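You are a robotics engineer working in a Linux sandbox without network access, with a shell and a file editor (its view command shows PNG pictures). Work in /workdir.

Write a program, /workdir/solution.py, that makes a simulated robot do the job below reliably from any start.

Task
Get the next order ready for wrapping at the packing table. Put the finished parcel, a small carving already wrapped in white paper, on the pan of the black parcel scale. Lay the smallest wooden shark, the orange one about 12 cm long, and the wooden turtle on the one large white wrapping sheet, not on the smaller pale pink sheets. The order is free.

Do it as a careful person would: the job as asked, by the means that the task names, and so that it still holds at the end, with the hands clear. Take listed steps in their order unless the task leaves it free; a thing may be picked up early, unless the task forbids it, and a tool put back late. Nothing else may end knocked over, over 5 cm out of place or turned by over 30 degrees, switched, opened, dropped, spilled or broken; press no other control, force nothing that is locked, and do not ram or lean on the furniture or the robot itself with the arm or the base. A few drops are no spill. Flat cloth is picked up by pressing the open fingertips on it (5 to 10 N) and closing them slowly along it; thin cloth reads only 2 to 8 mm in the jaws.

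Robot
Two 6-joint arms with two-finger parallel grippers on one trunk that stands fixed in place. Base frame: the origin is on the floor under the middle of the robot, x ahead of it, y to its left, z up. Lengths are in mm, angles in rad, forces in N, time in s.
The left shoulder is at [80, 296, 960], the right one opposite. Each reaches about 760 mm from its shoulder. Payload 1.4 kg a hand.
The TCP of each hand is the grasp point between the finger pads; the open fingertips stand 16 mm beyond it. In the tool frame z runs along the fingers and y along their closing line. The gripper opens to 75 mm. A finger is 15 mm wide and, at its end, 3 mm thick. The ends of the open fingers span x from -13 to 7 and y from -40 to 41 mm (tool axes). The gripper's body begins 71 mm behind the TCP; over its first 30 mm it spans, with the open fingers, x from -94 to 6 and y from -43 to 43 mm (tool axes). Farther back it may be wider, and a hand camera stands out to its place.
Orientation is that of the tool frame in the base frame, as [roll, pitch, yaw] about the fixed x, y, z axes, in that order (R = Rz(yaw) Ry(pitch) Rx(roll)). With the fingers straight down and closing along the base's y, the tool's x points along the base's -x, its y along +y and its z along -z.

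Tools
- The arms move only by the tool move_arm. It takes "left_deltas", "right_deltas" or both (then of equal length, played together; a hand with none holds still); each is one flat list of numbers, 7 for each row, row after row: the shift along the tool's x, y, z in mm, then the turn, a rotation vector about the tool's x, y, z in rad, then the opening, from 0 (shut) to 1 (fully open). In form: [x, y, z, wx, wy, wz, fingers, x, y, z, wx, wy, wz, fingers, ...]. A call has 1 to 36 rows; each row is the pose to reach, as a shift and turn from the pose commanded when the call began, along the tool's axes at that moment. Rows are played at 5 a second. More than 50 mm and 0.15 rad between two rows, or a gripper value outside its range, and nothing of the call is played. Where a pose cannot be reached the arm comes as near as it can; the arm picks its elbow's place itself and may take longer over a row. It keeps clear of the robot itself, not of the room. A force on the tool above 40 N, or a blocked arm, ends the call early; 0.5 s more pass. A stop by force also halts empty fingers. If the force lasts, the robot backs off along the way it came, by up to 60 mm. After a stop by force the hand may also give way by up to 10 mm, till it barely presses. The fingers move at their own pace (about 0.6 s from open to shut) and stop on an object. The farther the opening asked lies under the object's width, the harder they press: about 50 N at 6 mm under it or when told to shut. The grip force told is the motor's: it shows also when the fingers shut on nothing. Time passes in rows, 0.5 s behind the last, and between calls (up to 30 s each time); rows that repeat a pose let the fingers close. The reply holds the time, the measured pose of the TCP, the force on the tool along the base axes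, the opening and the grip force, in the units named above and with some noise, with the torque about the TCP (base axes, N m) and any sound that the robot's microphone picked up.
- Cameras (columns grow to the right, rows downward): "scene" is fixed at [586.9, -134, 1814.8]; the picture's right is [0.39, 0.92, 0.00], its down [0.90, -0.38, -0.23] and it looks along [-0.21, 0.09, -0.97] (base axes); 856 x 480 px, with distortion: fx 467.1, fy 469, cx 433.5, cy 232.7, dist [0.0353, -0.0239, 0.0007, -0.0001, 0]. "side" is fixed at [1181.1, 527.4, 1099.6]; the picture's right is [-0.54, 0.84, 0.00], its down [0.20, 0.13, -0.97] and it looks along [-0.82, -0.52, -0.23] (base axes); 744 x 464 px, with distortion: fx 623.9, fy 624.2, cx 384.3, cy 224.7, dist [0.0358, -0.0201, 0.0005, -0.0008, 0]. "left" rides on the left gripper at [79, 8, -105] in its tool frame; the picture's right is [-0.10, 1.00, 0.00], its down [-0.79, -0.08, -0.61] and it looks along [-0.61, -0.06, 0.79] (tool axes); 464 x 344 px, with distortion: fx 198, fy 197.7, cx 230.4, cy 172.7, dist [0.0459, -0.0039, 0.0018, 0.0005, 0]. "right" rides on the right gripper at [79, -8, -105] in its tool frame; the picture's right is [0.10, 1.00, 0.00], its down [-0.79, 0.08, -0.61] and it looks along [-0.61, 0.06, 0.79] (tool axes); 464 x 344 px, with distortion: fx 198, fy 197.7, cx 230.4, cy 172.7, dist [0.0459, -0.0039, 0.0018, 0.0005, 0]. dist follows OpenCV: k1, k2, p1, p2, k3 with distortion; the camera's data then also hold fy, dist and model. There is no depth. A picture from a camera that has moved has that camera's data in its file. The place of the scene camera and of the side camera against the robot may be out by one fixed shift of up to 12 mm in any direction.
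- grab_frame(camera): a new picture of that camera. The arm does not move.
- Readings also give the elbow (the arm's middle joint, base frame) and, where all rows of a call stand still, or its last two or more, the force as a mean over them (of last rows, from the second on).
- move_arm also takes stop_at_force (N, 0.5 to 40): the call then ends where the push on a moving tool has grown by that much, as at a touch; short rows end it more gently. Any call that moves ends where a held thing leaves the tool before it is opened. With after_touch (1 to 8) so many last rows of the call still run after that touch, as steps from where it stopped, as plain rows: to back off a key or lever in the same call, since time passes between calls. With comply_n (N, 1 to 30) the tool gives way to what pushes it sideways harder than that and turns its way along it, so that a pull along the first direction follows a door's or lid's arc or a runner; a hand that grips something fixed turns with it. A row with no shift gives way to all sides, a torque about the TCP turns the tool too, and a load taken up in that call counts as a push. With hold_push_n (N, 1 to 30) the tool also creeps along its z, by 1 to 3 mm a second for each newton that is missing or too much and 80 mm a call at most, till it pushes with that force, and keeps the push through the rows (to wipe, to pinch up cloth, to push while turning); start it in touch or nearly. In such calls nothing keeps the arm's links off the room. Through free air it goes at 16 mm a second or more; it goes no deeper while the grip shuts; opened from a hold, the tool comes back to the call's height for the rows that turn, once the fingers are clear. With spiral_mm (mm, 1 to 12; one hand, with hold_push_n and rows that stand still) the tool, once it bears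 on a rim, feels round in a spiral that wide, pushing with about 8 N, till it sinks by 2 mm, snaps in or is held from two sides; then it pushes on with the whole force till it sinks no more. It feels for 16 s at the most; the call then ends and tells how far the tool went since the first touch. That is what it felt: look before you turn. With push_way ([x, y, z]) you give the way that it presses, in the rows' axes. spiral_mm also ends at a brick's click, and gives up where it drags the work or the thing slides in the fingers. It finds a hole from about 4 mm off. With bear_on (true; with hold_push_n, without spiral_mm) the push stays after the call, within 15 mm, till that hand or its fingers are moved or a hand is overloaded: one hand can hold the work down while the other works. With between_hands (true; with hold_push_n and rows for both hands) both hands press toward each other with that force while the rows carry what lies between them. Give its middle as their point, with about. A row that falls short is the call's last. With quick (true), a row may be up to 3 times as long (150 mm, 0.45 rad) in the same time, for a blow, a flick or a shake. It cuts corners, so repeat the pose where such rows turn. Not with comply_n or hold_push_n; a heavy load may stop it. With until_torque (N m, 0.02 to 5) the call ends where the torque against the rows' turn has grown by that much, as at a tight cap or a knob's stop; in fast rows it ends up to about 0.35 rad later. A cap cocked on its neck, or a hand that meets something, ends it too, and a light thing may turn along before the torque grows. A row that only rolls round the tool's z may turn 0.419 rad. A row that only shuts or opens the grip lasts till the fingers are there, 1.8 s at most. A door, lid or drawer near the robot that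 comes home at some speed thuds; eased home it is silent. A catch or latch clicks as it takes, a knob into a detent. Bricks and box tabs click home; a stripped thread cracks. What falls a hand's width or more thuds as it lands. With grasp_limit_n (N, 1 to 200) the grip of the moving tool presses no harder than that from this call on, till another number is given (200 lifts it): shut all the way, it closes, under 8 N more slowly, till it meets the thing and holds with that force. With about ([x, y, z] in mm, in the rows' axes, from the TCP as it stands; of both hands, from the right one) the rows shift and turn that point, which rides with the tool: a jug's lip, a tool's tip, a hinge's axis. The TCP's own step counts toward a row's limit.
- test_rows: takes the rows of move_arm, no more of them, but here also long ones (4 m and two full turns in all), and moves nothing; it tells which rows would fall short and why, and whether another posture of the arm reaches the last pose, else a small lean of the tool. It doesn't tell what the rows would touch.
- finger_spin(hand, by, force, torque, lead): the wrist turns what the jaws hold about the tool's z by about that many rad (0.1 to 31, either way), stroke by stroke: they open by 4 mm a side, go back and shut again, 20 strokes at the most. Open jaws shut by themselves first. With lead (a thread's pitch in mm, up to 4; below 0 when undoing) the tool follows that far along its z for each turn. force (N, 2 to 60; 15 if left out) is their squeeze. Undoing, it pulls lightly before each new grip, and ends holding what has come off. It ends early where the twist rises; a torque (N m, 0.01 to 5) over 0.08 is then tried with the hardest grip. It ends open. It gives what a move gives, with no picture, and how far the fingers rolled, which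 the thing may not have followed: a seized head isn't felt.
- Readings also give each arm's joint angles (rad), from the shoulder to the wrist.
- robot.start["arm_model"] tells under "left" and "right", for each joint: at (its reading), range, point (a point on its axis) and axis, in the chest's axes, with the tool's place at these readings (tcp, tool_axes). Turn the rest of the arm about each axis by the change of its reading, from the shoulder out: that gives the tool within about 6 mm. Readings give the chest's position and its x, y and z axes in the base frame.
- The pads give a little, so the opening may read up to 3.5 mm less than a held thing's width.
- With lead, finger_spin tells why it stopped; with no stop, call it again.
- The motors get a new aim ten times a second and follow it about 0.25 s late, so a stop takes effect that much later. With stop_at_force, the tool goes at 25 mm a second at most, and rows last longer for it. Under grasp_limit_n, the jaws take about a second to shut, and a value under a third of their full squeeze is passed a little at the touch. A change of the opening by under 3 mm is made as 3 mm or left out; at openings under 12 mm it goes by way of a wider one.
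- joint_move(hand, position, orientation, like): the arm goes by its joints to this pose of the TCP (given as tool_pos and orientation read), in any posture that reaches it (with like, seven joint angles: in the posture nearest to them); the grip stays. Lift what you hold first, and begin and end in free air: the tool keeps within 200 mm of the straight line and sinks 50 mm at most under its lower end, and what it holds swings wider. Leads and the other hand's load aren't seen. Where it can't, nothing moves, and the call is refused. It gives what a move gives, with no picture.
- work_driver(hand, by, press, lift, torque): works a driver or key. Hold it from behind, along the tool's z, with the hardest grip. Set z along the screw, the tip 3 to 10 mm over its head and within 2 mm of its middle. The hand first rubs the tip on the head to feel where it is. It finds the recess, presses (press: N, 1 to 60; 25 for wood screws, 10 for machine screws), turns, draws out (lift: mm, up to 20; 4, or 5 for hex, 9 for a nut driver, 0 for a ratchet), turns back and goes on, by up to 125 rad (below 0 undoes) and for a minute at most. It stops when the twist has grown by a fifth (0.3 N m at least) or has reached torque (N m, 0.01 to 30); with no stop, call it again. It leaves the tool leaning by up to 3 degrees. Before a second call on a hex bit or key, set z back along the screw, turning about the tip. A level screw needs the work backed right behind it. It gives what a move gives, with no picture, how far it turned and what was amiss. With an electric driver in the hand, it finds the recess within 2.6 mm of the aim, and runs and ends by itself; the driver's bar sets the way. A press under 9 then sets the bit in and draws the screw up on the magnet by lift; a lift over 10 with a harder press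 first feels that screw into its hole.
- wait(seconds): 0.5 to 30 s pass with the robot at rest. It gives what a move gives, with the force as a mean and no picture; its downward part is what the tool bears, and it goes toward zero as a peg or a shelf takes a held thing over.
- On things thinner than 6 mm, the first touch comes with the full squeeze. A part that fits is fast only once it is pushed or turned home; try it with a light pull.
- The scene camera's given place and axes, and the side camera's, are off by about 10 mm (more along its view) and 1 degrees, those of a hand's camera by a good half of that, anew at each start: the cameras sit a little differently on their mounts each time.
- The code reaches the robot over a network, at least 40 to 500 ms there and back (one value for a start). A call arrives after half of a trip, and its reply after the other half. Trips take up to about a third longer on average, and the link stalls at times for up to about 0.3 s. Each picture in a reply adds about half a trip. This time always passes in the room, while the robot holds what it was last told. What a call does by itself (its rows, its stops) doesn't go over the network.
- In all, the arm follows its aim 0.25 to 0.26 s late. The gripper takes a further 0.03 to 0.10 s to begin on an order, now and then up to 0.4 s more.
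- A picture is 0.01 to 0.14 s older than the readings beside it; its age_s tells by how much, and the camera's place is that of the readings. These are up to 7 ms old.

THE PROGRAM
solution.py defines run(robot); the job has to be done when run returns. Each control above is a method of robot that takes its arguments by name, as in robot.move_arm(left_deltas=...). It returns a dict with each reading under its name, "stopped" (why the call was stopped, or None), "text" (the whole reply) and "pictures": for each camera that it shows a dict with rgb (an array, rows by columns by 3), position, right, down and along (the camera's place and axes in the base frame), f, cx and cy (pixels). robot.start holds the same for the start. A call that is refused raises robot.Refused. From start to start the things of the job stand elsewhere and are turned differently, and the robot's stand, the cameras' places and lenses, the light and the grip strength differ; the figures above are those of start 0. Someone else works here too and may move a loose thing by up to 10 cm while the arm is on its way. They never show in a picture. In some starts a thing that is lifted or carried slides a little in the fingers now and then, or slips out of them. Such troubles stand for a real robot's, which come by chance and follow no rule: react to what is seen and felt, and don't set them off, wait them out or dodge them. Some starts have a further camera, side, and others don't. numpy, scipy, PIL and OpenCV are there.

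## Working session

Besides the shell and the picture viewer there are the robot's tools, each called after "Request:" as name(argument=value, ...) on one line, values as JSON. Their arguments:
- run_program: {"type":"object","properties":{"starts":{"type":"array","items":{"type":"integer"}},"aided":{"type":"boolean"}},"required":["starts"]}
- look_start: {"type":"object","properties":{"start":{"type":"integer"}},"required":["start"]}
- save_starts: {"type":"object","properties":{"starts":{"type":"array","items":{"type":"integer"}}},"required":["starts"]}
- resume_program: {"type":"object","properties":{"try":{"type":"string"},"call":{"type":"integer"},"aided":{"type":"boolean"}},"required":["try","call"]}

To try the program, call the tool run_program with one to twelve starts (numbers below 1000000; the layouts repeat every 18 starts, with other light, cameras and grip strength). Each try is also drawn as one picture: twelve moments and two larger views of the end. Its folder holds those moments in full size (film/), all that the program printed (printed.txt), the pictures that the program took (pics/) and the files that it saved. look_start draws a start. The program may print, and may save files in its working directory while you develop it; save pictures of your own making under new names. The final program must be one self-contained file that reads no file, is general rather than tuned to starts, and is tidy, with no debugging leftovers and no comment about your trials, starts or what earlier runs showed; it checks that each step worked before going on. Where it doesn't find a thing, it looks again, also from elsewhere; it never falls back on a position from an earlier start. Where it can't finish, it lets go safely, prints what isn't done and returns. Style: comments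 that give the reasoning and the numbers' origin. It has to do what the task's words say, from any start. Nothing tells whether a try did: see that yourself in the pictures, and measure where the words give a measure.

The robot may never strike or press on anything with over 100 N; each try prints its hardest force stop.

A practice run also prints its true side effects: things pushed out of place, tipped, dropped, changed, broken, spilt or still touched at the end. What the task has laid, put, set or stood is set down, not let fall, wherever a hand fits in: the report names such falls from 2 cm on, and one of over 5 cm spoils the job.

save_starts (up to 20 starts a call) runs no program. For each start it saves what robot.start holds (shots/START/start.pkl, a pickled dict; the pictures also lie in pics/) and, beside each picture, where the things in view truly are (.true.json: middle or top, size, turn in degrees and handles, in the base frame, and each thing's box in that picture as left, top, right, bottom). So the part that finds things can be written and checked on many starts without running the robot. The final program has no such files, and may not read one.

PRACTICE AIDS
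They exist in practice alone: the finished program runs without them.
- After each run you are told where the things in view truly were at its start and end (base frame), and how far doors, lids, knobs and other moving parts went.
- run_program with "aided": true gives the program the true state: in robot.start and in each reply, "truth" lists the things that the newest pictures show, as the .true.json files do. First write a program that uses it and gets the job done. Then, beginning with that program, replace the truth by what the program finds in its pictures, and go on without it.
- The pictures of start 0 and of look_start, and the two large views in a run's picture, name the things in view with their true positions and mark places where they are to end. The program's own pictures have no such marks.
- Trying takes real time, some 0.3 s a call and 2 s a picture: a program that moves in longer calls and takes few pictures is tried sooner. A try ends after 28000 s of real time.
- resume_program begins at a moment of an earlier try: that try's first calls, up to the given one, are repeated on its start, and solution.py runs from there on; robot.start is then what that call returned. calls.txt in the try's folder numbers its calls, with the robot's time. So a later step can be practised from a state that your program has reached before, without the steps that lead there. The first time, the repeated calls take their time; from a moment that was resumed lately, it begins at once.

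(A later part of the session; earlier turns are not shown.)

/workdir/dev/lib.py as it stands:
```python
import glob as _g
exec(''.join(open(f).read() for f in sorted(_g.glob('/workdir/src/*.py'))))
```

```bash
cd /workdir; cat src/50_arm.py src/60_plan.py
```

```text
# ---------------------------------------------------------------- the arms
#
# A stance of a hand is x, y, z of the TCP, then yaw, lean and roll.  With all
# three at 0 the fingers point down and close along y, the camera behind them.
# Lean tips the fingers forward about their closing line, which adds reach.

DOWN = np.diag([-1.0, 1.0, -1.0])
# Out of the scene camera's way, and with the gripper's body above the carton.
PARKED = {"left": np.array([170, 535, 1000, 65 * DEG, 0, 0]), "right": np.array([255, -410, 1000, -20 * DEG, 0, 0])}
# The hand as balls (x, y, z, radius in the tool's frame): finger bases and rail, camera, wrist.
HAND = np.array([*[[x, y, z, 4] for x, z in product((-90, -42, 2), (-59, -81)) for y in (-70, 70)],
                 [79, 0, -105, 26], [-44, 0, -166, 42]], float)


class Setback(Exception):
    """A step has not worked; the hand lets go, and the table is looked at anew."""


def axes_of(stances):
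    angles = stances[..., 3:] * [1, -1, 1]
    return Rotation.from_euler("ZYX", angles.reshape(-1, 3)).as_matrix().reshape(*angles.shape, 3) @ DOWN


def pose_of(stance):
    return Pose(stance[:3], axes_of(stance))


def carried(stances, points):
    """Where points of the tool's frame are in each of these stances."""
    return stances[..., None, :3] + points @ np.swapaxes(axes_of(stances), -1, -2)


def raised(stances, height):
    return stances + [0, 0, height, 0, 0, 0]


def drawn_back(stances, height):
    """Back along the fingers till so much higher: what lay between them stays in the camera's view."""
    along = axes_of(stances)[..., 2]
    return stances + np.concatenate([along * height / along[..., 2:], 0 * along], axis=-1)


class Arm:
    """One arm.  Its joints are soft, so every move is reckoned from where it was last read."""

    def __init__(self, robot, side):
        self.robot, self.side = robot, side
        self.shoulder = np.array(robot.start["chest position"], float) + [60, 300 if side == "left" else -300, 0]
        self.opening = 1.0
        self.held = None
        self.slant = np.eye(3)              # how the readings are tilted against the true hand
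        self.eye, self.eye_share = None, 0.45      # the camera in the tool's frame, and how well that is known
        self.note(robot.start)

    def note(self, reply):
        axes = Rotation.from_euler("xyz", reply[f"{self.side}_orientation"]).as_matrix()
        self.reading = Pose(np.array(reply[f"{self.side}_tool_pos"], float), axes)
        self.width = reply[f"{self.side}_grip_width"]

    @property
    def pose(self):
        return Pose(self.reading.at, self.slant.T @ self.reading.axes)

    @property
    def stance(self):
        angles = Rotation.from_matrix(self.pose.axes @ DOWN).as_euler("ZYX") * [1, -1, 1]
        return self.unwound(np.r_[self.reading.at, angles])

    def unwound(self, stances):
        """The same stances, their yaw within half a turn of the way the arm points."""
        out = stances[..., :2] - self.shoulder[:2]
        bearing = np.arctan2(out[..., 1], out[..., 0])
        stances = stances.astype(float)
        stances[..., 3] = bearing + wrap(stances[..., 3] - bearing)
        return stances

    def slack(self, stances):
        """How far each stance is from the nearest limit of the arm (mm; a rad counts 200).

        Lengths and ranges are those of robot.start["arm_model"].
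        """
        axes = axes_of(stances)
        wrist = stances[..., :3] - axes @ [44, 0, 166.3] - self.shoulder
        radius = np.hypot(wrist[..., 0], wrist[..., 1])
        outward = wrist * [1, 1, 0] / radius[..., None]
        fingers = axes[..., 2]
        pitch = np.arctan2(-fingers[..., 2], (fingers * outward).sum(axis=-1))
        sideways = np.arcsin((fingers * np.cross(UP, outward)).sum(axis=-1).clip(-1, 1))
        under = -np.sin(pitch)[..., None] * outward - np.cos(pitch)[..., None] * UP
        spin = np.arctan2((under * axes[..., 1]).sum(axis=-1), (under * axes[..., 0]).sum(axis=-1))
        ahead, above = radius - 20 - 74 * np.cos(pitch), wrist[..., 2] + 74 * np.sin(pitch)
        span, upper, fore = np.hypot(ahead, above), 264.0, 252.3
        droop = np.arccos(((span ** 2 + fore ** 2 - upper ** 2) / (2 * span * fore)).clip(-1, 1))
        nod = pitch + np.arctan2(above, ahead) - droop - 0.24
        # Nearer than 180 mm to the shoulder's axis the camera would meet the arm's foot.
        near = np.hypot(*np.moveaxis(stances[..., :2] - self.shoulder[:2], -1, 0)) - 180
        return np.min([upper + fore - span, near, 200 * (1.536 - np.abs(nod)),
                       200 * (1.5 - np.abs(sideways)), 200 * (2.059 - np.abs(spin))], axis=0)

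    def play(self, poses, **options):
        """Moves through these poses of the readings, one a row."""
        steps = [self.reading.inverse() @ pose for pose in poses]
        rows = [float(number) for step in steps for number in (*step.at, *turn_of(step.axes), self.opening)]
        try:
            reply = self.robot.move_arm(**{f"{self.side}_deltas": rows}, **options)
        except self.robot.Refused as refusal:
            raise Setback(f"a move was refused: {refusal}") from refusal
        self.note(reply)
        if self.held and (self.width < 0.5 * self.held.width or "left the tool" in (reply["stopped"] or "")):
            self.held = None
            raise Setback("it slipped out of the fingers")
        if reply["stopped"]:
            raise Setback(reply["stopped"])

    def move(self, goal, pace=35, leg=400):
        """Goes straight to a stance, at `pace` mm a row, taking a new reading every `leg` mm."""
        start, goal = self.stance, self.unwound(goal)
        rows = int(max(np.linalg.norm((goal - start)[:3]) / pace, np.abs(goal - start)[3:].sum() / 0.12)) + 1
        done = 0
        for part in np.array_split(np.arange(rows), -(-rows // min(20, int(leg / pace)))):
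            done += len(part)
            stances = np.linspace(self.stance, start + (goal - start) * done / rows, len(part) + 1)[1:]
            poses = [Pose(stance[:3], self.slant @ axes_of(stance)) for stance in stances]
            self.play(poses + poses[-1:])

    def settle(self, goal, within, pace=15):
        """Goes to a stance and makes up for what friction leaves short."""
        for _ in range(3):
            self.move(goal, pace)
            if np.linalg.norm(goal[:3] - self.reading.at) < within:
                return

    def set_fingers(self, opening, rows=3, **options):
        self.opening = opening
        self.play([self.reading] * rows, **options)

    def touch_down(self):
        """Sinks in small steps till the readings fall behind by 5 mm, which is a push of about 4 N."""
        behind = 0.0
        for _ in range(30):
            before = self.reading.at[2]
            self.play([self.reading.shifted(-3 * UP)] * 2)
            sunk = before - self.reading.at[2]
            behind = 0.0 if sunk > 2 else behind + 3 - sunk
            if behind > 5:
                return
        raise Setback("nothing was felt under the hand")

    def look(self):
        """A picture of the hand's camera, the hand itself marked as hiding the room."""
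        view = View(self.robot.grab_frame(camera=self.side)["pictures"][self.side])
        view.clear[2 * len(view.clear) // 3:] = 0              # the gripper's body fills the lowest third
        if self.opening == 1 and self.width > 73:
            self.find_fingers(view)
        view.camera = self.pose @ (self.eye or self.reading.inverse() @ view.camera)
        for part in FINGERS.parts:
            shut = np.sign(part[0, 1]) * (75 - self.width) / 2
            view.hide(self.pose.place(part[:, :3] - [0, shut, 0]), 3)
        return view

    def find_fingers(self, view):
        """The camera sits some mm off its given place; the open fingers in its picture tell how."""
        points, normals = outline(FINGERS, self.reading, view, 5)
        seen = sample(view.clear, view.project(self.reading.place(points)) + [0, 15]) > 0.99
        shifts = np.array(list(product(np.arange(-16, 17, 2.0), repeat=3)))
        pixels = view.project(self.reading.place(points[seen] + shifts[:, None]))
        steps = sample(view.dark, pixels - 2 * normals[seen]) - sample(view.dark, pixels + 2 * normals[seen])
        guess = self.reading @ Pose(shifts[np.tanh(steps / FINGERS.contrast).mean(axis=1).argmax()], np.eye(3))
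        tool, share = refine(FINGERS, guess, view, self.reading, [5, 5, 5, 0.008, 0.008, 0.008])
        if share > self.eye_share:
            self.eye, self.eye_share = tool.inverse() @ view.camera, share

    def sight(self, thing, expected, radius):
        """Where the hand's camera shows a thing near the expected pose, or None.

        Things lie level, so a tilt that is seen is the hand's, and is noted as that.
        """
        view = self.look()
        seen = find(thing, view, expected.at, min(radius, 40), HAND_DOUBT, expected.yaw)
        if seen is None and radius > 40:
            seen = find(thing, view, expected.at, radius, HAND_DOUBT)
        if seen is None:
            return None
        tilt = turn(np.cross(UP, seen.axes[:, 2]))
        self.slant = self.slant @ tilt
        level = Pose(self.reading.at + (seen.at - self.reading.at) @ tilt, tilt.T @ seen.axes)
        return Pose(level.at, turn(level.yaw * UP))


# ---------------------------------------------------------------- planning
#
# Each choice is the cheapest of many candidates.  A cost of 1 is a small
# drawback; what cannot be done costs IMPOSSIBLE.

IMPOSSIBLE = 1e4
HOVER = 95.0                      # over the grip: high enough to clear the heap and see 10 cm all round
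CARRY = 30.0                      # things are carried low, so that a slip does no harm


def short_of(values, wanted, least):
    """The cost of having less room than wanted: 9 at the least that will do."""
    return (3 * np.maximum(wanted - values, 0) / (wanted - least)) ** 2 + IMPOSSIBLE * (values < least)


def fingertips(opening):
    half = 37.5 * opening + 2
    return np.array([[x, side * y, z, 3] for x, y, z in ((-5, half, 14), (5, half, 14), (-20, half + 6, -11), (4, half + 6, -11))
                     for side in (1, -1)], float)


def hardship(arm, table, stances, balls, but):
    """The cost of stances near the arm's limits, or that bring the hand or these balls near something."""
    cost = short_of(arm.slack(stances), 35, 6)
    if table is not None:
        balls = np.r_[HAND, balls]
        points = carried(stances, balls[:, :3])
        cost += short_of(table.gaps(points, balls[:, 3], but), 30, -6)
        cost += short_of((points[..., 2] - balls[:, 3])[..., :len(HAND)].min(axis=-1) - TABLE_Z, 35, 10)
    return cost


def grip_stances(thing, along, twist, lean, roll):
    """Stances in the thing's frame: the fingers' axis through its waist, the lower tip just off the table."""
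    z = thing.tip_height + 16 * np.cos(lean) + 6.5 * np.abs(np.sin(lean)) + 37.5 * thing.opening * np.abs(np.sin(roll))
    stances = np.stack(np.broadcast_arrays(along, 0, 12, twist, lean, roll), axis=-1).astype(float)
    return drawn_back(stances, (z - 12)[..., None])


def on_thing(grips, at, yaw):
    """Stances given in the frame of a thing that lies there, in the base frame."""
    x, y, cos, sin = grips[..., 0], grips[..., 1], np.cos(yaw), np.sin(yaw)
    return np.stack(np.broadcast_arrays(
        at[..., 0] + x * cos - y * sin, at[..., 1] + x * sin + y * cos, at[..., 2] + grips[..., 2],
        yaw + grips[..., 3], grips[..., 4], grips[..., 5]), axis=-1)


def resting_places(table, thing):
    """Places and yaws where the thing would be as the task wants it, with a cost for each."""
    yaws = np.arange(0, 360, 15) * DEG
    if thing is PARCEL:
        scale = table.where(SCALE)
        # Square to the pan it leaves the most room all round.
        return np.tile(scale.place(PAN), (len(yaws), 1)), scale.yaw + yaws, np.sin(2 * yaws) ** 2
    spots = level_grid(XS, YS, TABLE_Z)[::5, ::5][table.sheet[::5, ::5] > thing.radius] + table.shift
    at, yaws = np.repeat(spots, len(yaws), axis=0), np.tile(yaws, len(spots))
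    corners = on_thing(np.c_[thing.footprint, 0 * thing.footprint], at[:, None], yaws[:, None])[..., :3]
    cost = short_of(table.read(table.sheet, corners).min(axis=1), 60, 12)
    cost += short_of(table.gaps(corners, 0, [thing]), 50, 10)
    for other in (SHARK, TURTLE):
        if other is not thing and other in table.poses and not table.in_place(other):
            away = np.linalg.norm(at - table.where(other).at, axis=1)
            cost += (away.max() - away) / 60                   # leave the near side to the one still to come
    keep = cost < IMPOSSIBLE
    return at[keep], yaws[keep], cost[keep]


def choose_place(arm, table, thing, grip, places):
    """The cost and the stance of the best set-down from this grip."""
    at, yaws, cost = places
    # A thing gripped with some roll settles square between the jaws or rocks level on release.
    stances = arm.unwound(on_thing(grip * [1, 1, 1, 1, 1, 0], at, yaws))
    near = arm.slack(stances) > 0
    if not near.any():
        return IMPOSSIBLE, None
    stances, tips = stances[near], fingertips(thing.opening)
    # The scale is what the parcel is set on, not something to keep off.
    but = (thing, SCALE) if thing is PARCEL else (thing,)
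    cost = cost[near] + hardship(arm, table, stances, tips, but) + hardship(arm, table, raised(stances, CARRY), tips, but) / 3
    return cost.min(), stances[cost.argmin()]


def choose_grip(arm, table, thing):
    """The cost of the best way to take the thing and set it down, and the grip in the thing's frame."""
    pose = table.where(thing)
    along, flip, twist, lean, roll = np.array(list(product(
        thing.grip_at, (0, 180), (0, -7, 7, -14, 14), range(-15, 46, 5), (0, -5, 5, -10, 10, -16, 16, -24, 24)))).T
    grips = grip_stances(thing, along, (flip + twist) * DEG, lean * DEG, roll * DEG)
    stances = arm.unwound(on_thing(grips, pose.at, pose.yaw))
    tips = fingertips(thing.opening)
    cost = ((along - thing.grip_at[0]) / 12) ** 2 + (twist / 5) ** 2 + (lean / 22) ** 2 + (roll / 4) ** 2
    cost += np.abs(stances[:, 3] - arm.stance[3]) / 2          # no needless turn
    under = SCALE if pose.at[2] > TABLE_Z + SCALE.height / 2 else None
    cost += hardship(arm, table, stances, tips, (thing, under))
    for lifted in (raised(stances, CARRY), drawn_back(stances, HOVER)):
        cost += hardship(arm, table, lifted, tips, (thing, under)) / 3
    places = resting_places(table, thing)
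    best_cost, best, tried = IMPOSSIBLE / 3, None, set()
    for number in np.argsort(cost):
        if cost[number] >= best_cost:
            break
        if lean[number] not in tried:                          # where it can be set down depends on the lean
            tried.add(lean[number])
            total = cost[number] + choose_place(arm, table, thing, grips[number], places)[0]
            if total < best_cost:
                best_cost, best = total, grips[number]
    return best_cost, best


def choose_way(arm, table, start, goal, balls, but=(), over_table=False):
    """The cost and the corner of the best way of two straight legs."""
    start, goal = arm.unwound(start), arm.unwound(goal)
    steps = np.arange(-200, 201, 25)
    dx, dy, turned, high = np.array(list(product(steps, steps, (0.5, 0, 1), {0, abs(goal[2] - start[2]) / 2}))).T
    corners = np.c_[(start + goal)[:3] / 2 + np.c_[dx, dy, high], start[3:] + turned[:, None] * (goal - start)[3:]]
    ways = np.concatenate([np.linspace(start, corners, 10)[1:], np.linspace(corners, goal, 10)[1:-1]])
    length = np.linalg.norm((corners - start)[:, :3], axis=1) + np.linalg.norm((goal - corners)[:, :3], axis=1)
    cost = np.minimum(hardship(arm, table, ways, balls, but), 100)
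    if over_table:                # what slips must not land on the floor
        cost += np.minimum(short_of(table.read(table.top, ways), 70, 0), 100)
    cost = (1 + cost.mean(axis=0)) * (length + 50) / 100 + np.abs(turned - 0.5) / 5 + np.hypot(dx, dy) / 1000
    return cost.min(), corners[cost.argmin()]
```

```bash
cd /workdir; cat src/70_job.py; cat dev/devwrap.py; cat dev/tell.py
```

```text
# ---------------------------------------------------------------- the job

SQUEEZE = 22                      # N: ample for some 100 g, and gentle on paper and fins
TRIES = 5                         # for each thing
LOOKOUTS = (("left", 400, 480), ("left", 420, 280), ("left", 400, 90), ("right", 400, -90), ("right", 440, -250))


class Job:
    def __init__(self, robot):
        self.robot = robot
        self.arms = {side: Arm(robot, side) for side in PARKED}
        self.table = None
        self.anchored = False     # whether the scene camera's error has been measured

    def travel(self, arm, goal):
        """Takes an empty hand to a stance in free air."""
        if np.linalg.norm((goal - arm.stance)[:3]) > 40:
            arm.move(choose_way(arm, self.table, arm.stance, goal, fingertips(1))[1])
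        arm.move(goal)

    def park(self):
        for side, arm in self.arms.items():
            arm.slant = np.eye(3)
            if np.linalg.norm((PARKED[side] - arm.stance)[:3]) > 25:
                self.travel(arm, PARKED[side])

    def survey(self):
        """Draws the table anew, and sends the hands to look for what the scene camera doesn't show."""
        self.park()
        view = View(self.robot.grab_frame(camera="scene")["pictures"]["scene"])
        self.table = table = Table(view, self.table.shift if self.table else np.zeros(3), SCENE_DOUBT)
        for side, x, y in LOOKOUTS:
            missing = [thing for thing in (SCALE, *ORDER) if thing not in table.poses]
            if not missing and table.sheet is not None:
                break
            self.travel(self.arms[side], np.array([x, y, TABLE_Z + 220, 0, 5 * DEG, 0]))
            view = self.arms[side].look()
            view.camera = view.camera.shifted(-table.shift)
            closer = Table(view, table.shift, HAND_DOUBT)
            for thing in missing:
                if thing in closer.poses:
                    table.enter(thing, closer.where(thing))
            if table.sheet is None:
                table.sheet = closer.sheet
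        self.park()

    def check_scale(self):
        """Finds the scale with the hand's camera.  That also tells the scene camera's error."""
        if SCALE not in self.table.poses:
            raise Setback("the scale is not to be seen")
        arm, expected = self.arms["right"], self.table.where(SCALE)
        self.travel(arm, np.r_[expected.at + [-25, 20, 215], 0, 0, 0])      # the whole scale in view, the hand above the carton
        seen = arm.sight(SCALE, expected, 110)
        if seen is None:
            raise Setback("the hand's camera doesn't show the scale")
        self.table.shift = self.table.shift + (seen.at - expected.at) * [1, 1, 0]
        self.anchored = True

    def aim(self, thing):
        """Brings the better placed hand over the thing, and returns that arm and its grip."""
        table = self.table
        plans = [(*choose_grip(arm, table, thing), arm) for arm in self.arms.values()]
        _, grip, arm = min(plans, key=lambda plan: plan[0])
        for number in range(4):
            if grip is None:
                raise Setback("no grip can be reached")
            expected = table.where(thing)
            self.travel(arm, drawn_back(on_thing(grip, expected.at, expected.yaw), HOVER))
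            seen = arm.sight(thing, expected, 140)
            if seen is None:
                raise Setback("the hand's camera doesn't show it")
            off, turned = (seen.at - expected.at) * [1, 1, 0], abs(wrap(seen.yaw - expected.yaw))
            if number == 0 and thing is not PARCEL and np.linalg.norm(off) < 30:
                table.shift = table.shift + off    # far from the scale, the camera's error is a little different
            table.enter(thing, seen)
            if np.linalg.norm(off) < 12 and turned < 6 * DEG:
                return arm, grip
            grip = choose_grip(arm, table, thing)[1]
        raise Setback("it doesn't lie still")

    def take(self, arm, thing, grip):
        """Comes down round the thing, looking again on the way, and shuts the fingers."""
        pose = self.table.where(thing)
        arm.opening = thing.opening
        for height in (thing.height + 8, 0):
            goal = on_thing(grip, pose.at, pose.yaw)
            if height:
                arm.settle(drawn_back(goal, height), 5)
            else:
                arm.move(drawn_back(goal, 8), pace=10)
                if arm.reading.at[2] > goal[2] + 18:
                    raise Setback("the fingers came down on something")
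                arm.settle(goal, 2.5)
            seen = arm.sight(thing, pose, 20)
            if seen is None or np.linalg.norm(seen.at - pose.at) > 15:
                raise Setback("it is no longer where it was")
            pose = seen
        miss = pose.local(arm.reading.at) - grip[:3]
        print('miss', thing.name, miss.round(1))
        if np.abs(miss).max() > 9:
            raise Setback("the fingers are not round it")
        arm.set_fingers(0, rows=6, grasp_limit_n=SQUEEZE)
        if abs(arm.width - thing.width) > 9:
            raise Setback(f"the grip is {arm.width:.0f} mm wide, not about {thing.width:.0f}")
        arm.held = thing
        self.table.enter(thing, pose)
        return grip + [miss[0], 0, miss[2], 0, 0, 0]           # the jaws centre it, but only sideways

    def carry(self, arm, thing, grip):
        """Takes the held thing to its place, low over the table and round what stands there."""
        table = self.table
        _, goal = choose_place(arm, table, thing, grip, resting_places(table, thing))
        if goal is None:
            raise Setback("its place cannot be reached")
        start = arm.stance
        balls = np.r_[fingertips(thing.width / 75), np.c_[pose_of(grip).local(thing.footprint), np.zeros(16)]]
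        ways = []
        for height, cost in ((CARRY, 0), (CARRY + HEAP_HEIGHT, 25)):       # over the top only where there is no way round
            z = max(start[2] + height, goal[2] + 22)
            above, over = raised(start, z - start[2]), raised(goal, z - goal[2])
            way_cost, corner = choose_way(arm, table, above, over, balls, [thing], over_table=True)
            ways.append((cost + way_cost, above, corner, over))
        _, above, corner, over = min(ways, key=lambda way: way[0])
        arm.settle(above, 8, pace=10)
        for stance in (corner, over):
            arm.move(stance, pace=18, leg=75)
        arm.settle(raised(goal, 10), 4, pace=10)

    def let_go(self, arm):
        """Sets down what the hand holds, and draws it back clear of the table."""
        if arm.held:
            thing = arm.held
            arm.touch_down()
            arm.held = None
            arm.set_fingers(thing.opening)
        elif arm.opening == 0 and arm.width > 8:               # a grip that has gone amiss
            arm.set_fingers(min(1.0, (arm.width + 25) / 75))
        height = TABLE_Z + HOVER + 20 - arm.reading.at[2]
        if height > 10:
            arm.settle(drawn_back(arm.stance, height), 20)
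        if arm.opening < 1:
            arm.set_fingers(1.0, rows=1)

    def put_in_place(self, thing):
        if thing is PARCEL or not self.anchored and SCALE in self.table.poses:
            self.check_scale()
        if thing not in self.table.poses:
            raise Setback("it is not to be seen")
        if thing is not PARCEL and self.table.sheet is None:
            raise Setback("the white sheet is not to be seen")
        arm, grip = self.aim(thing)
        self.carry(arm, thing, self.take(arm, thing, grip))
        self.let_go(arm)

    def recover(self):
        """Empties both hands and lifts them, whatever has gone wrong."""
        for arm in self.arms.values():
            for _ in range(3):
                try:
                    self.let_go(arm)
                    break
                except Setback as setback:
                    print(f"{arm.side} hand: {setback}")


def run(robot):
    job = Job(robot)
    tries = dict.fromkeys(ORDER, 0)
    waiting = list(ORDER)
    for _ in range(TRIES * len(ORDER) + 1):
        thing = None
        try:
            job.survey()
            waiting = [thing for thing in ORDER if not job.table.in_place(thing)]
            thing = min(waiting, key=tries.get, default=None)
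            if thing is None or tries[thing] == TRIES:
                break
            tries[thing] += 1
            job.put_in_place(thing)
        except Setback as setback:
            print(f"{thing.name if thing else 'looking round'}: {setback}")
            job.recover()
    if waiting:
        print("Not done:", ", ".join(f"the {thing.name} is not in its place" for thing in waiting))
    else:
        print("Done: the parcel is on the scale, the shark and the turtle are on the white sheet.")


# ---- development log
import pickle as _pk, time as _time, sys as _sys
class _Log:
    def __init__(s,robot):
        s.r=robot; s.start=robot.start; s.Refused=robot.Refused; s.L=[('start',{},robot.start)]; s.N=[]
    def __getattr__(s,n):
        f=getattr(s.r,n)
        def g(*a,**k):
            fr=_sys._getframe(1);st=[]
            while fr and fr.f_code.co_name!='_run':
                if fr.f_code.co_name not in('w','run'): st.append(fr.f_code.co_name)
                fr=fr.f_back
            r=f(*a,**k); r['stack']='<'.join(st[:4]); s.L.append((n,k,r)); return r
        return g
_LOG=[None]
def _plain(x):
    if isinstance(x,Pose): return ('pose',x.at.copy(),x.axes.copy())
    if isinstance(x,Thing): return x.name
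    if isinstance(x,(list,tuple)): return [_plain(y) for y in x]
    if isinstance(x,(Arm,)): return x.side
    if isinstance(x,(View,Table)): return None
    return x
def _note(*a): _LOG[0].N.append((len(_LOG[0].L)-1,*_plain(a)))
def _wrap(name,after,owner=None):
    f=getattr(owner,name) if owner else globals()[name]
    def w(*a,**k):
        r=f(*a,**k); after(r,*a,**k); return r
    if owner: setattr(owner,name,w)
    else: globals()[name]=w
_wrap('refine',lambda r,th,p,v,*a:_note('refine',th,r[0],r[1],v.camera))
_wrap('sight',lambda r,s,th,e,rad,*a,**k:_note('sight',s,th,e,r,s.slant.copy(),s.reading,s.eye),Arm)
_wrap('move',lambda r,s,g,*a,**k:_note('move',s,s.unwound(g),s.stance),Arm)
_wrap('choose_grip',lambda r,a,t,th,*x:_note('grip',a,th,r))
_wrap('choose_way',lambda r,a,t,s,g,*x,**k:_note('way',a,s,g,r))
_wrap('survey',lambda r,s,*a:_note('survey',[(t,s.table.where(t)) for t in s.table.poses],s.table.shift),Job)
_run0=run
def _run(robot):
    _LOG[0]=_Log(robot);t=_time.time()
    try: _run0(_LOG[0])
    finally:
        _pk.dump(_LOG[0].L,open('log.pkl','wb'));_pk.dump(_LOG[0].N,open('notes.pkl','wb'))
def run(robot): _run(robot)
import sys;sys.path.insert(0,'/workdir/dev')
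from util import *
np.set_printoptions(precision=1,suppress=True,linewidth=200)
NM={'shark':'wooden orange shark carving','turtle':'wooden turtle carving','parcel':'carving wrapped in paper','scale':'parcel scale'}
run=sys.argv[1];what=sys.argv[2].split(',');lo,hi=(int(sys.argv[3]),int(sys.argv[4])) if len(sys.argv)>3 else (0,9999)
L=pickle.load(open(f'/workdir/runs/{run}/log.pkl','rb'));N=pickle.load(open(f'/workdir/runs/{run}/notes.pkl','rb'))
def deg(s): return np.r_[s[:3],np.degrees(s[3:])]
def yaw(p): return round(np.degrees(np.arctan2(p[2][1,0],p[2][0,0])),1)
for i,(n,k,r) in enumerate(L):
    if not lo<=i<=hi: continue
    if n=='move_arm' and 'calls' in what:
        s='left' if 'left_deltas' in k else 'right';d=k[s+'_deltas']
        print(i,r['clock'],s[0],r['stack'][5:],len(d)//7,np.array(r[s+'_tool_pos']),'F',np.array(r[s+'_wrist_force']),'w',r[s+'_grip_width'],r['stopped'] or '','REACH' if 'out of reach' in r['text'] else '')
    for x in N:
        if x[0]!=i or x[1] not in what: continue
        if x[1]=='sight':
            t=[t for t in r.get('truth',[]) if t['name']==NM[x[3]]]
            sh=max([y[4] for y in N if y[0]==i and y[1]=='refine' and y[2]==x[3]]);fs=[round(y[4],2) for y in N if y[0]==i and y[1]=='refine' and y[2]=='fingers']
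            print(i,'sight',x[3],'exp',x[4][1],yaw(x[4]),'seen',*((x[5][1],yaw(x[5])) if x[5] else [None]),'%.2f'%sh,'slant',np.degrees(Rot.from_matrix(x[6]).as_rotvec())[:2],*fs,'true',*([t[0]['centre'][:2],t[0]['yaw']] if t else ''))
        elif x[1]=='move': print(i,'   move',x[2][0],deg(x[3]),'err',deg(x[4]-x[3]))
        elif x[1]=='grip': print(i,'grip',x[2][0],x[3],round(x[4][0],1),None if x[4][1] is None else deg(x[4][1]))
        elif x[1]=='way': print(i,'way',x[2][0],deg(x[3]),deg(x[5][1]),deg(x[4]),round(x[5][0],1))
        elif x[1]=='survey': print(i,'survey',[(a,p[1].round().tolist(),yaw(p)) for a,p in x[2]],x[3])
```

```bash
cd /workdir; for r in 007_start0 007_start2 007_start7 007_start9; do echo == $r; python dev/tell.py $r sight; done 2>&1 | cut -c1-200; cat dev/show.py dev/replay.py dev/util.py
```

```text
== 007_start0
8 sight scale exp [ 427.  -294.1  750. ] -1.5 seen [ 420.4 -300.   744.6] 0.2 0.79 slant [-1.   2.6] 0.54 true [430.0, -300.0] -90.0
11 sight parcel exp [ 622.2 -268.7  750. ] -159.7 seen [ 639.5 -263.2  737.6] -158.3 0.90 slant [-0.5  4.8] 0.58 true [634.0, -265.0] 22.0
13 sight parcel exp [ 639.5 -263.2  737.6] -158.3 seen [ 640.4 -263.5  735.9] -158.2 0.96 slant [0.3 4.8] 0.58 true [634.0, -265.0] 22.0
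15 sight parcel exp [ 640.4 -263.5  735.9] -158.2 seen [ 641.1 -261.   736.4] -157.6 0.88 slant [1.1 4.8] 0.59 true [634.0, -265.0] 22.0
18 sight parcel exp [ 641.1 -261.   736.4] -157.6 seen [ 642.3 -260.1  736.2] -157.9 0.77 slant [-0.8  7.9] 0.58 true [634.0, -265.0] 22.0
29 sight shark exp [448.4 333.6 750. ] 1.8 seen [450.7 325.4 752.4] 3.5 0.98 slant [-1.3  0.3] 0.7 true [451.0, 328.0] 2.0
31 sight shark exp [450.7 325.4 752.4] 3.5 seen [449.5 323.5 755.6] 3.4 0.94 slant [-2.   0.6] true [451.0, 328.0] 2.0
34 sight shark exp [449.5 323.5 755.6] 3.4 seen [449.  320.8 753.2] 3.4 0.90 slant [-0.1  0. ] true [451.0, 328.0] 2.0
58 sight turtle exp [448.  424.9 750. ] 172.1 seen [446.7 416.9 750.6] 174.5 0.94 slant [ 0.8 -0.6] 0.71 true [448.0, 418.0] 173.0
60 sight turtle exp [446.7 416.9 750.6] 174.5 seen [447.9 416.2 750.2] 174.4 0.93 slant [ 1.7 -0.7] true [448.0, 418.0] 173.0
63 sight turtle exp [447.9 416.2 750.2] 174.4 seen [449.2 416.7 749.5] 174.4 0.92 slant [ 1.5 -0.2] true [448.0, 418.0] 173.0
90 sight scale exp [ 421.5 -316.1  750. ] -1.5 seen [ 421.4 -299.1  744.7] 0.1 0.90 slant [-0.8  2.9] 0.54 true [430.0, -300.0] -90.0
93 sight parcel exp [ 614.8 -266.7  750. ] -158.4 seen [ 631.  -262.8  738.5] -157.3 0.91 slant [-0.4  4.7] 0.57 true [626.0, -264.0] 23.0
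95 sight parcel exp [ 631.  -262.8  738.5] -157.3 seen [ 632.6 -263.1  737.5] -157.5 0.97 slant [0.1 5. ] 0.57 true [626.0, -264.0] 23.0
97 sight parcel exp [ 632.6 -263.1  737.5] -157.5 seen None 0.29 slant [0.1 5. ] 0.6 true [672.0, -293.0] 22.0
104 sight scale exp [ 421.4 -299.1  750. ] -1.5 seen [ 420.  -298.8  744.2] 0.1 0.86 slant [-1.2  2.5] 0.55 true [430.0, -300.0] -90.0
107 sight parcel exp [ 659.9 -296.8  750. ] -158.5 seen [ 678.5 -290.4  736.3] -157.0 0.82 slant [0.5 5.2] 0.59 true [672.0, -293.0] 22.0
109 sight parcel exp [ 678.5 -290.4  736.3] -157.0 seen [ 679.6 -288.6  735.1] -156.8 0.90 slant [0.4 4.9] 0.58 true [672.0, -293.0] 22.0
112 sight parcel exp [ 679.6 -288.6  735.1] -156.8 seen [ 683.1 -288.3  734.5] -156.5 0.72 slant [1.  4.8] 0.58 true [672.0, -293.0] 22.0
117 sight parcel exp [ 683.1 -288.3  734.5] -156.5 seen None 0.65 slant [1.  4.8] 0.6 true [672.0, -293.0] 22.0
124 sight scale exp [ 420.1 -298.8  750. ] -1.5 seen [ 420.1 -299.3  744.5] 0.1 0.86 slant [-1.1  2.6] 0.54 true [430.0, -300.0] -90.0
127 sight parcel exp [ 654.5 -294.5  750. ] -165.1 seen [ 673.7 -288.6  738.1] -163.8 0.82 slant [0.1 5.7] 0.58 true [666.0, -290.0] 16.0
129 sight parcel exp [ 673.7 -288.6  738.1] -163.8 seen [ 673.9 -288.2  736.6] -163.3 0.92 slant [0.6 5.4] 0.57 true [666.0, -290.0] 16.0
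131 sight parcel exp [ 673.9 -288.2  736.6] -163.3 seen [ 678.5 -286.2  736.8] -163.0 0.81 slant [0.3 7.7] 0.58 true [666.0, -290.0] 16.0
136 sight parcel exp [ 678.5 -286.2  736.8] -163.0 seen None 0.55 slant [0.3 7.7] 0.6 true [666.0, -290.0] 16.0
143 sight scale exp [ 420.  -299.3  750. ] -1.5 seen [ 420.4 -300.   744.2] 0.2 0.83 slant [-0.8  3.1] 0.54 true [430.0, -300.0] -90.0
146 sight parcel exp [ 655.5 -295.1  750. ] -165.3 seen [ 671.8 -290.1  738.5] -163.5 0.87 slant [0.6 5.7] 0.58 true [666.0, -290.0] 16.0
148 sight parcel exp [ 671.8 -290.1  738.5] -163.5 seen [ 673.3 -287.5  736.5] -163.1 0.93 slant [0.2 5.6] 0.57 true [666.0, -290.0] 16.0
150 sight parcel exp [ 673.3 -287.5  736.5] -163.1 seen [ 676.8 -286.6  736.5] -162.8 0.80 slant [0.5 7.4] 0.57 true [666.0, -290.0] 16.0
155 sight parcel exp [ 676.8 -286.6  736.5] -162.8 seen None 0.24 slant [0.5 7.4] 0.58 true [666.0, -290.0] 16.0
== 007_start2
8 sight scale exp [ 396.7 -306.5  750. ] 0.2 seen [ 372.1 -298.5  745.8] 0.7 0.77 slant [-0.   0.8] 0.56 true [380.0, -300.0] -90.0
11 sight parcel exp [281.5 -10.  750. ] -91.4 seen [257.5  36.4 759.5] -5.5 0.66 slant [0.3 1.6] 0.62 true [610.0, -335.0] 151.0
14 sight parcel exp [257.5  36.4 759.5] -5.5 seen [229.3  71.2 768.7] -3.4 0.70 slant [-0.5  1.2] 0.43 true [610.0, -335.0] 151.0
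17 sight parcel exp [229.3  71.2 768.7] -3.4 seen None 0.59 slant [-0.5  1.2] 0.33 true [610.0, -335.0] 151.0
25 sight shark exp [385.5 342.  750. ] 120.3 seen [406.1 343.2 752.3] 120.3 0.96 slant [ 1. -1.] 0.64 true [402.0, 343.0] 119.0
27 sight shark exp [406.1 343.2 752.3] 120.3 seen [405.2 343.3 754.3] 120.2 0.97 slant [ 0.8 -1.7] 0.67 true [402.0, 343.0] 119.0
29 sight shark exp [405.2 343.3 754.3] 120.2 seen [405.9 344.4 755.5] 120.1 0.94 slant [-0.3 -2.1] true [402.0, 343.0] 119.0
32 sight shark exp [405.9 344.4 755.5] 120.1 seen [407.  344.4 755.2] 119.7 0.89 slant [-1.1 -2.8] true [402.0, 343.0] 119.0
57 sight turtle exp [371.3 478.1 750. ] -168.1 seen [368.8 484.9 750.2] -167.9 0.96 slant [ 0.3 -0.9] 0.7 true [370.0, 485.0] -169.0
60 sight turtle exp [368.8 484.9 750.2] -167.9 seen [368.7 486.7 749.7] -167.6 0.93 slant [ 0.5 -1.5] true [370.0, 485.0] -169.0
63 sight turtle exp [368.7 486.7 749.7] -167.6 seen [369.7 486.9 749.3] -167.5 0.93 slant [ 0.7 -1.3] true [370.0, 485.0] -169.0
92 sight scale exp [ 390.2 -290.6  750. ] 0.2 seen [ 371.2 -299.3  743.7] 0.7 0.79 slant [0.3 0.4] 0.57 true [380.0, -300.0] -90.0
95 sight parcel exp [ 593.3 -328.2  750. ] -29.2 seen [ 612.1 -336.8  738.1] -28.4 0.82 slant [0.4 0.8] 0.64 true [610.0, -335.0] 151.0
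97 sight parcel exp [ 612.1 -336.8  738.1] -28.4 seen [ 614.2 -337.2  739.2] -28.2 0.83 slant [-0.8  1.9] 0.58 true [610.0, -335.0] 151.0
99 sight parcel exp [ 614.2 -337.2  739.2] -28.2 seen [ 614.1 -340.   740. ] -28.2 0.88 slant [-0.5  1.5] 0.53 true [610.0, -335.0] 151.0
102 sight parcel exp [ 614.1 -340.   740. ] -28.2 seen [ 614.9 -339.6  741.1] -28.1 0.83 slant [-0.1  1.2] 0.46 true [610.0, -335.0] 151.0
== 007_start7
8 sight scale exp [ 399.6 -306.6  750. ] -0.9 seen [ 409.6 -294.7  753.8] -2.0 0.92 slant [0.5 1.6] 0.43 true [430.0, -300.0] -90.0
11 sight parcel exp [ 592.7 -230.9  750. ] -50.8 seen [ 623.1 -245.8  743.4] -52.3 0.78 slant [1.6 3.9] 0.46 true [620.0, -237.0] 130.0
13 sight parcel exp [ 623.1 -245.8  743.4] -52.3 seen [ 625.  -245.7  738.1] -52.5 0.88 slant [0.6 3.3] 0.46 true [620.0, -237.0] 130.0
15 sight parcel exp [ 625.  -245.7  738.1] -52.5 seen [ 626.  -245.2  739.8] -52.9 0.86 slant [0.7 4.6] 0.43 true [620.0, -237.0] 130.0
18 sight parcel exp [ 626.  -245.2  739.8] -52.9 seen [ 625.2 -243.7  740.7] -52.4 0.72 slant [1. 3.] 0.42 true [620.0, -237.0] 130.0
47 sight shark exp [397.5 333.3 750. ] -151.4 seen [423.1 315.3 750.3] -153.2 0.97 slant [ 0.3 -0.5] 0.65 true [434.0, 316.0] -151.0
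49 sight shark exp [423.1 315.3 750.3] -153.2 seen [423.5 315.7 748.4] -153.4 0.94 slant [ 0.7 -0.7] 0.63 true [434.0, 316.0] -151.0
52 sight shark exp [423.5 315.7 748.4] -153.4 seen [426.7 317.8 745.8] -152.9 0.93 slant [2.  0.1] true [434.0, 316.0] -151.0
55 sight shark exp [426.7 317.8 745.8] -152.9 seen [426.8 320.9 746. ] -153.0 0.83 slant [ 1.  -1.3] true [434.0, 316.0] -151.0
81 sight turtle exp [526.5 532.4 750. ] 42.5 seen [550.  509.3 751. ] 40.0 0.88 slant [ 1.2 -0.3] 0.66 true [557.0, 518.0] 42.0
83 sight turtle exp [550.  509.3 751. ] 40.0 seen [551.8 510.3 750.4] 39.7 0.87 slant [ 1.4 -0.2] 0.66 true [557.0, 518.0] 42.0
86 sight turtle exp [551.8 510.3 750.4] 39.7 seen [551.  515.1 750.6] 39.9 0.82 slant [ 0.9 -0.4] true [557.0, 518.0] 42.0
89 sight turtle exp [551.  515.1 750.6] 39.9 seen [550.6 515.5 751.1] 39.9 0.76 slant [1.2 0.1] true [557.0, 518.0] 42.0
115 sight scale exp [ 410.2 -294.7  750. ] -0.9 seen [ 419.8 -298.6  744.1] -2.0 0.85 slant [0.4 1.4] 0.44 true [430.0, -300.0] -90.0
118 sight parcel exp [ 412.6 -289.8  767. ] 179.0 seen [ 425.6 -294.9  765.1] 177.0 0.95 slant [2.1 1.8] 0.39 true [431.0, -292.0] 179.0
120 sight parcel exp [ 425.6 -294.9  765.1] 177.0 seen [ 425.2 -295.7  766.3] 177.1 0.99 slant [3.3 1.9] 0.4 true [431.0, -292.0] 179.0
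122 sight parcel exp [ 425.2 -295.7  766.3] 177.1 seen None 0.42 slant [3.3 1.9] 0.36 true [411.0, -356.0] 149.0
== 007_start9
7 sight scale exp [ 440.6 -291.5  750. ] -0.4 seen [ 419.7 -297.5  743.4] -1.1 0.84 slant [ 1.3 -4.1] 0.54 true [430.0, -300.0] -90.0
11 sight parcel exp [ 615.2 -342.1  750. ] 136.7 seen [ 623.5 -348.   751.7] 136.6 0.89 slant [ 2.6 -2.5] 0.67 true [622.0, -343.0] -42.0
13 sight parcel exp [ 623.5 -348.   751.7] 136.6 seen [ 625.5 -350.9  747.2] 137.2 0.93 slant [ 1.8 -4.2] 0.54 true [622.0, -343.0] -42.0
18 sight parcel exp [ 625.5 -350.9  747.2] 137.2 seen [ 627.  -350.6  749.1] 137.2 0.84 slant [ 1.6 -4.2] 0.46 true [622.0, -343.0] -42.0
45 sight shark exp [444.8 427.8 750. ] 132.7 seen [454.7 410.2 755. ] 129.6 0.98 slant [ 1.  -1.1] 0.68 true [451.0, 410.0] 132.0
47 sight shark exp [454.7 410.2 755. ] 129.6 seen [453.6 409.7 755.1] 129.8 0.97 slant [ 0.8 -1.9] 0.69 true [451.0, 410.0] 132.0
49 sight shark exp [453.6 409.7 755.1] 129.8 seen [454.6 410.1 758.5] 129.7 0.93 slant [ 0.  -2.6] true [451.0, 410.0] 132.0
52 sight shark exp [454.6 410.1 758.5] 129.7 seen [456.6 410.7 757. ] 129.6 0.88 slant [-1.1 -0.3] true [451.0, 410.0] 132.0
76 sight turtle exp [595.4 510.2 750. ] 165.6 seen [594.3 512.3 751.8] 163.3 0.94 slant [ 1.1 -1.6] 0.67 true [589.0, 513.0] 166.0
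78 sight turtle exp [594.3 512.3 751.8] 163.3 seen [591.9 514.7 753.5] 163.0 0.94 slant [ 0.7 -2.4] true [589.0, 513.0] 166.0
81 sight turtle exp [591.9 514.7 753.5] 163.0 seen [591.3 516.1 754.9] 162.9 0.81 slant [ 0.3 -3.1] true [589.0, 513.0] 166.0
"""show.py out.png filter run... : best fit of every hand picture"""
import sys;sys.path.insert(0,'/workdir/dev')
from util import *
from lib import *
TH={t.name:t for t in (SHARK,TURTLE,PARCEL,SCALE)}
ims=[]
for run in sys.argv[3:]:
    L=pickle.load(open(f'/workdir/runs/{run}/log.pkl','rb'));N=pickle.load(open(f'/workdir/runs/{run}/notes.pkl','rb'))
    for i,(n,k,r) in enumerate(L):
        if n!='grab_frame' or k['camera']=='scene':continue
        F=[x for x in N if x[0]==i and x[1]=='refine' and x[2]!='fingers']
        if not F: continue
        f=max(F,key=lambda x:x[4])
        if sys.argv[2]!='all' and not(f[2] in sys.argv[2] or (sys.argv[2].startswith('<') and f[4]<float(sys.argv[2][1:]) and f[2]!='scale')):continue
        pic=r['pictures'][k['camera']];v=View(pic);v.camera=Pose(*f[5][1:]);p=Pose(*f[3][1:])
        ims.append(overlay(globals(),TH[f[2]],p,v,pic['rgb'],label=f'{run[4:]} #{i} {f[4]:.2f}'))
grid(ims[:30],6,sys.argv[1])
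"""re-run every logged sighting with the present code"""
import sys;sys.path.insert(0,'/workdir/dev')
from util import *
from lib import *
import lib,types
np.set_printoptions(precision=1,suppress=True,linewidth=200)
TH={t.name:t for t in (SHARK,TURTLE,PARCEL,SCALE)}
NM={'shark':'wooden orange shark carving','turtle':'wooden turtle carving','parcel':'carving wrapped in paper','scale':'parcel scale'}
ims=[];REC=[];r0=lib.refine
def rec(th,p,v,*a):
    o=r0(th,p,v,*a);REC.append((th,*o,v));return o
lib.refine=rec
for run in sys.argv[2:]:
    L=load(run);N=pickle.load(open(f'/workdir/runs/{run}/notes.pkl','rb'))
    rb=types.SimpleNamespace(start=L[0][2]);arms={s:Arm(rb,s) for s in('left','right')};prev=None
    for x in N:
        if x[1]=='survey':
            prev=None
            for a in arms.values():a.slant=np.eye(3)
        if x[1]!='sight' or not (x[3] in sys.argv[1] or x[3]=='scale' and 'parcel' in sys.argv[1]):continue
        r=L[x[0]][2];a=arms[x[2]];a.note(r);a.opening=1 if a.width>73 else .5;rb.grab_frame=lambda camera:r;th=TH[x[3]];REC.clear()
        e=prev[1] if prev and prev[0] is th else Pose(*x[4][1:])
        p=a.sight(th,e,140);f=max([q for q in REC if q[0] is th],key=lambda q:q[2]);prev=(th,p) if p else None
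        t=[t for t in r.get('truth',[]) if t['name']==NM[x[3]]]
        eye=a.eye.at-(a.reading.inverse()@View(r['pictures'][x[2]]).camera).at if a.eye else None
        print(run[4:],x[0],th.name,'%.2f'%f[2],None if p is None else (p.at-[*t[0]['centre'][:2],750] if t else p.at),np.degrees(turn_of(a.slant))[:2],'eye',eye,'%.2f'%a.eye_share,'tcpz %.0f'%a.reading.at[2])
        if th.name in sys.argv[1]: ims.append(overlay(vars(lib),th,f[1],f[3],r['pictures'][x[2]]['rgb'],label=f'{run[4:]} #{x[0]} {f[2]:.2f}'))
grid(ims[:30],6,'/workdir/dev/a.png')
import pickle, json, glob, numpy as np, cv2
from scipy.spatial.transform import Rotation as Rot
np.set_printoptions(precision=2, suppress=True, linewidth=170)
def rv(v): return Rot.from_rotvec(v).as_matrix()
def Kof(p): return np.array([[p['f'],0,p['cx']],[0,p.get('fy',p['f']),p['cy']],[0,0,1]])
def pose(p): return np.stack([p['right'],p['down'],p['along']],1),np.array(p['position'],float)
def proj(p,X,R=None,c=None):
    if R is None:R,c=pose(p)
    Xc=(np.asarray(X,float)-c)@R
    x=Xc[...,0]/Xc[...,2];y=Xc[...,1]/Xc[...,2];r2=x*x+y*y
    k1,k2,p1,p2,k3=p['dist'];g=1+r2*(k1+r2*(k2+r2*k3))
    u=np.stack([p['f']*(x*g+2*p1*x*y+p2*(r2+2*x*x))+p['cx'],p['fy']*(y*g+p1*(r2+2*y*y)+2*p2*x*y)+p['cy']],-1)
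    u[(Xc[...,2]<1)|(r2>2.6)]=-1e4
    return u
def rays(p,uv):
    n=cv2.undistortPointsIter(np.asarray(uv,float).reshape(-1,1,2),Kof(p),np.array(p['dist'],float),None,None,(3,30,1e-6)).reshape(-1,2)
    d=np.c_[n,np.ones(len(n))];return d/np.linalg.norm(d,axis=1)[:,None]
def ortho(p,x0,x1,y0,y1,z,s=1.,R=None,c=None):
    X,Y=np.meshgrid(np.arange(x0,x1,1/s),np.arange(y0,y1,1/s),indexing='ij')
    u=proj(p,np.stack([X,Y,np.full_like(X,z)],-1),R,c).astype(np.float32)
    return cv2.remap(p['rgb'],u[...,0],u[...,1],cv2.INTER_CUBIC)
def shot(s):
    d=pickle.load(open(f'/workdir/shots/{s}/start.pkl','rb'));T={}
    for f in glob.glob(f'/workdir/shots/{s}/pics/*.true.json'):
        for t in json.load(open(f))['things']: T[t['name']]=t
    return d,T
def grid(ims,cols,out,rgb=True):
    H=max(i.shape[0] for i in ims); W=max(i.shape[1] for i in ims)
    rows=(len(ims)+cols-1)//cols
    M=np.zeros((rows*H,cols*W,3),np.uint8)
    for k,i in enumerate(ims):
        if i.ndim==2:i=np.dstack([i]*3)
        M[k//cols*H:k//cols*H+i.shape[0],k%cols*W:k%cols*W+i.shape[1]]=i
    cv2.imwrite(out,M[:,:,::-1] if rgb else M)
def rect(t):
    a=np.radians(t['yaw']);R=np.array([[np.cos(a),-np.sin(a)],[np.sin(a),np.cos(a)]])
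    return (np.array([[1,1],[1,-1],[-1,-1],[-1,1]])*np.array(t['size'][:2])/2)@R.T+t.get('centre',t.get('top'))[:2]
def load(run):
    L=pickle.load(open(f'/workdir/runs/{run}/log.pkl','rb'));last=None
    for n,k,r in L:
        if 'left_tool_pos' in r: last={a:b for a,b in r.items() if a.startswith(('left_','right_'))}
        else: r.update(last)
    return L
def overlay(L,th,p,v,rgb,size=300,pad=30,label=''):
    loc,nr=L['outline'](th,p,v,2.0);px=v.project(p.place(loc));q=px.clip([0,0],rgb.shape[1::-1]);c=(q.max(0)+q.min(0))/2;k=size/(np.ptp(q,axis=0).max()+pad)
    im=cv2.warpAffine(rgb,np.array([[k,0,size/2-k*c[0]],[0,k,size/2-k*c[1]]]),(size,size),flags=cv2.INTER_CUBIC)
    for q in (px-c)*k+size/2: cv2.circle(im,(int(round(q[0])),int(round(q[1]))),1,(0,255,255),-1)
    cv2.putText(im,label,(3,14),0,.45,(0,255,0),1)
    return im
```

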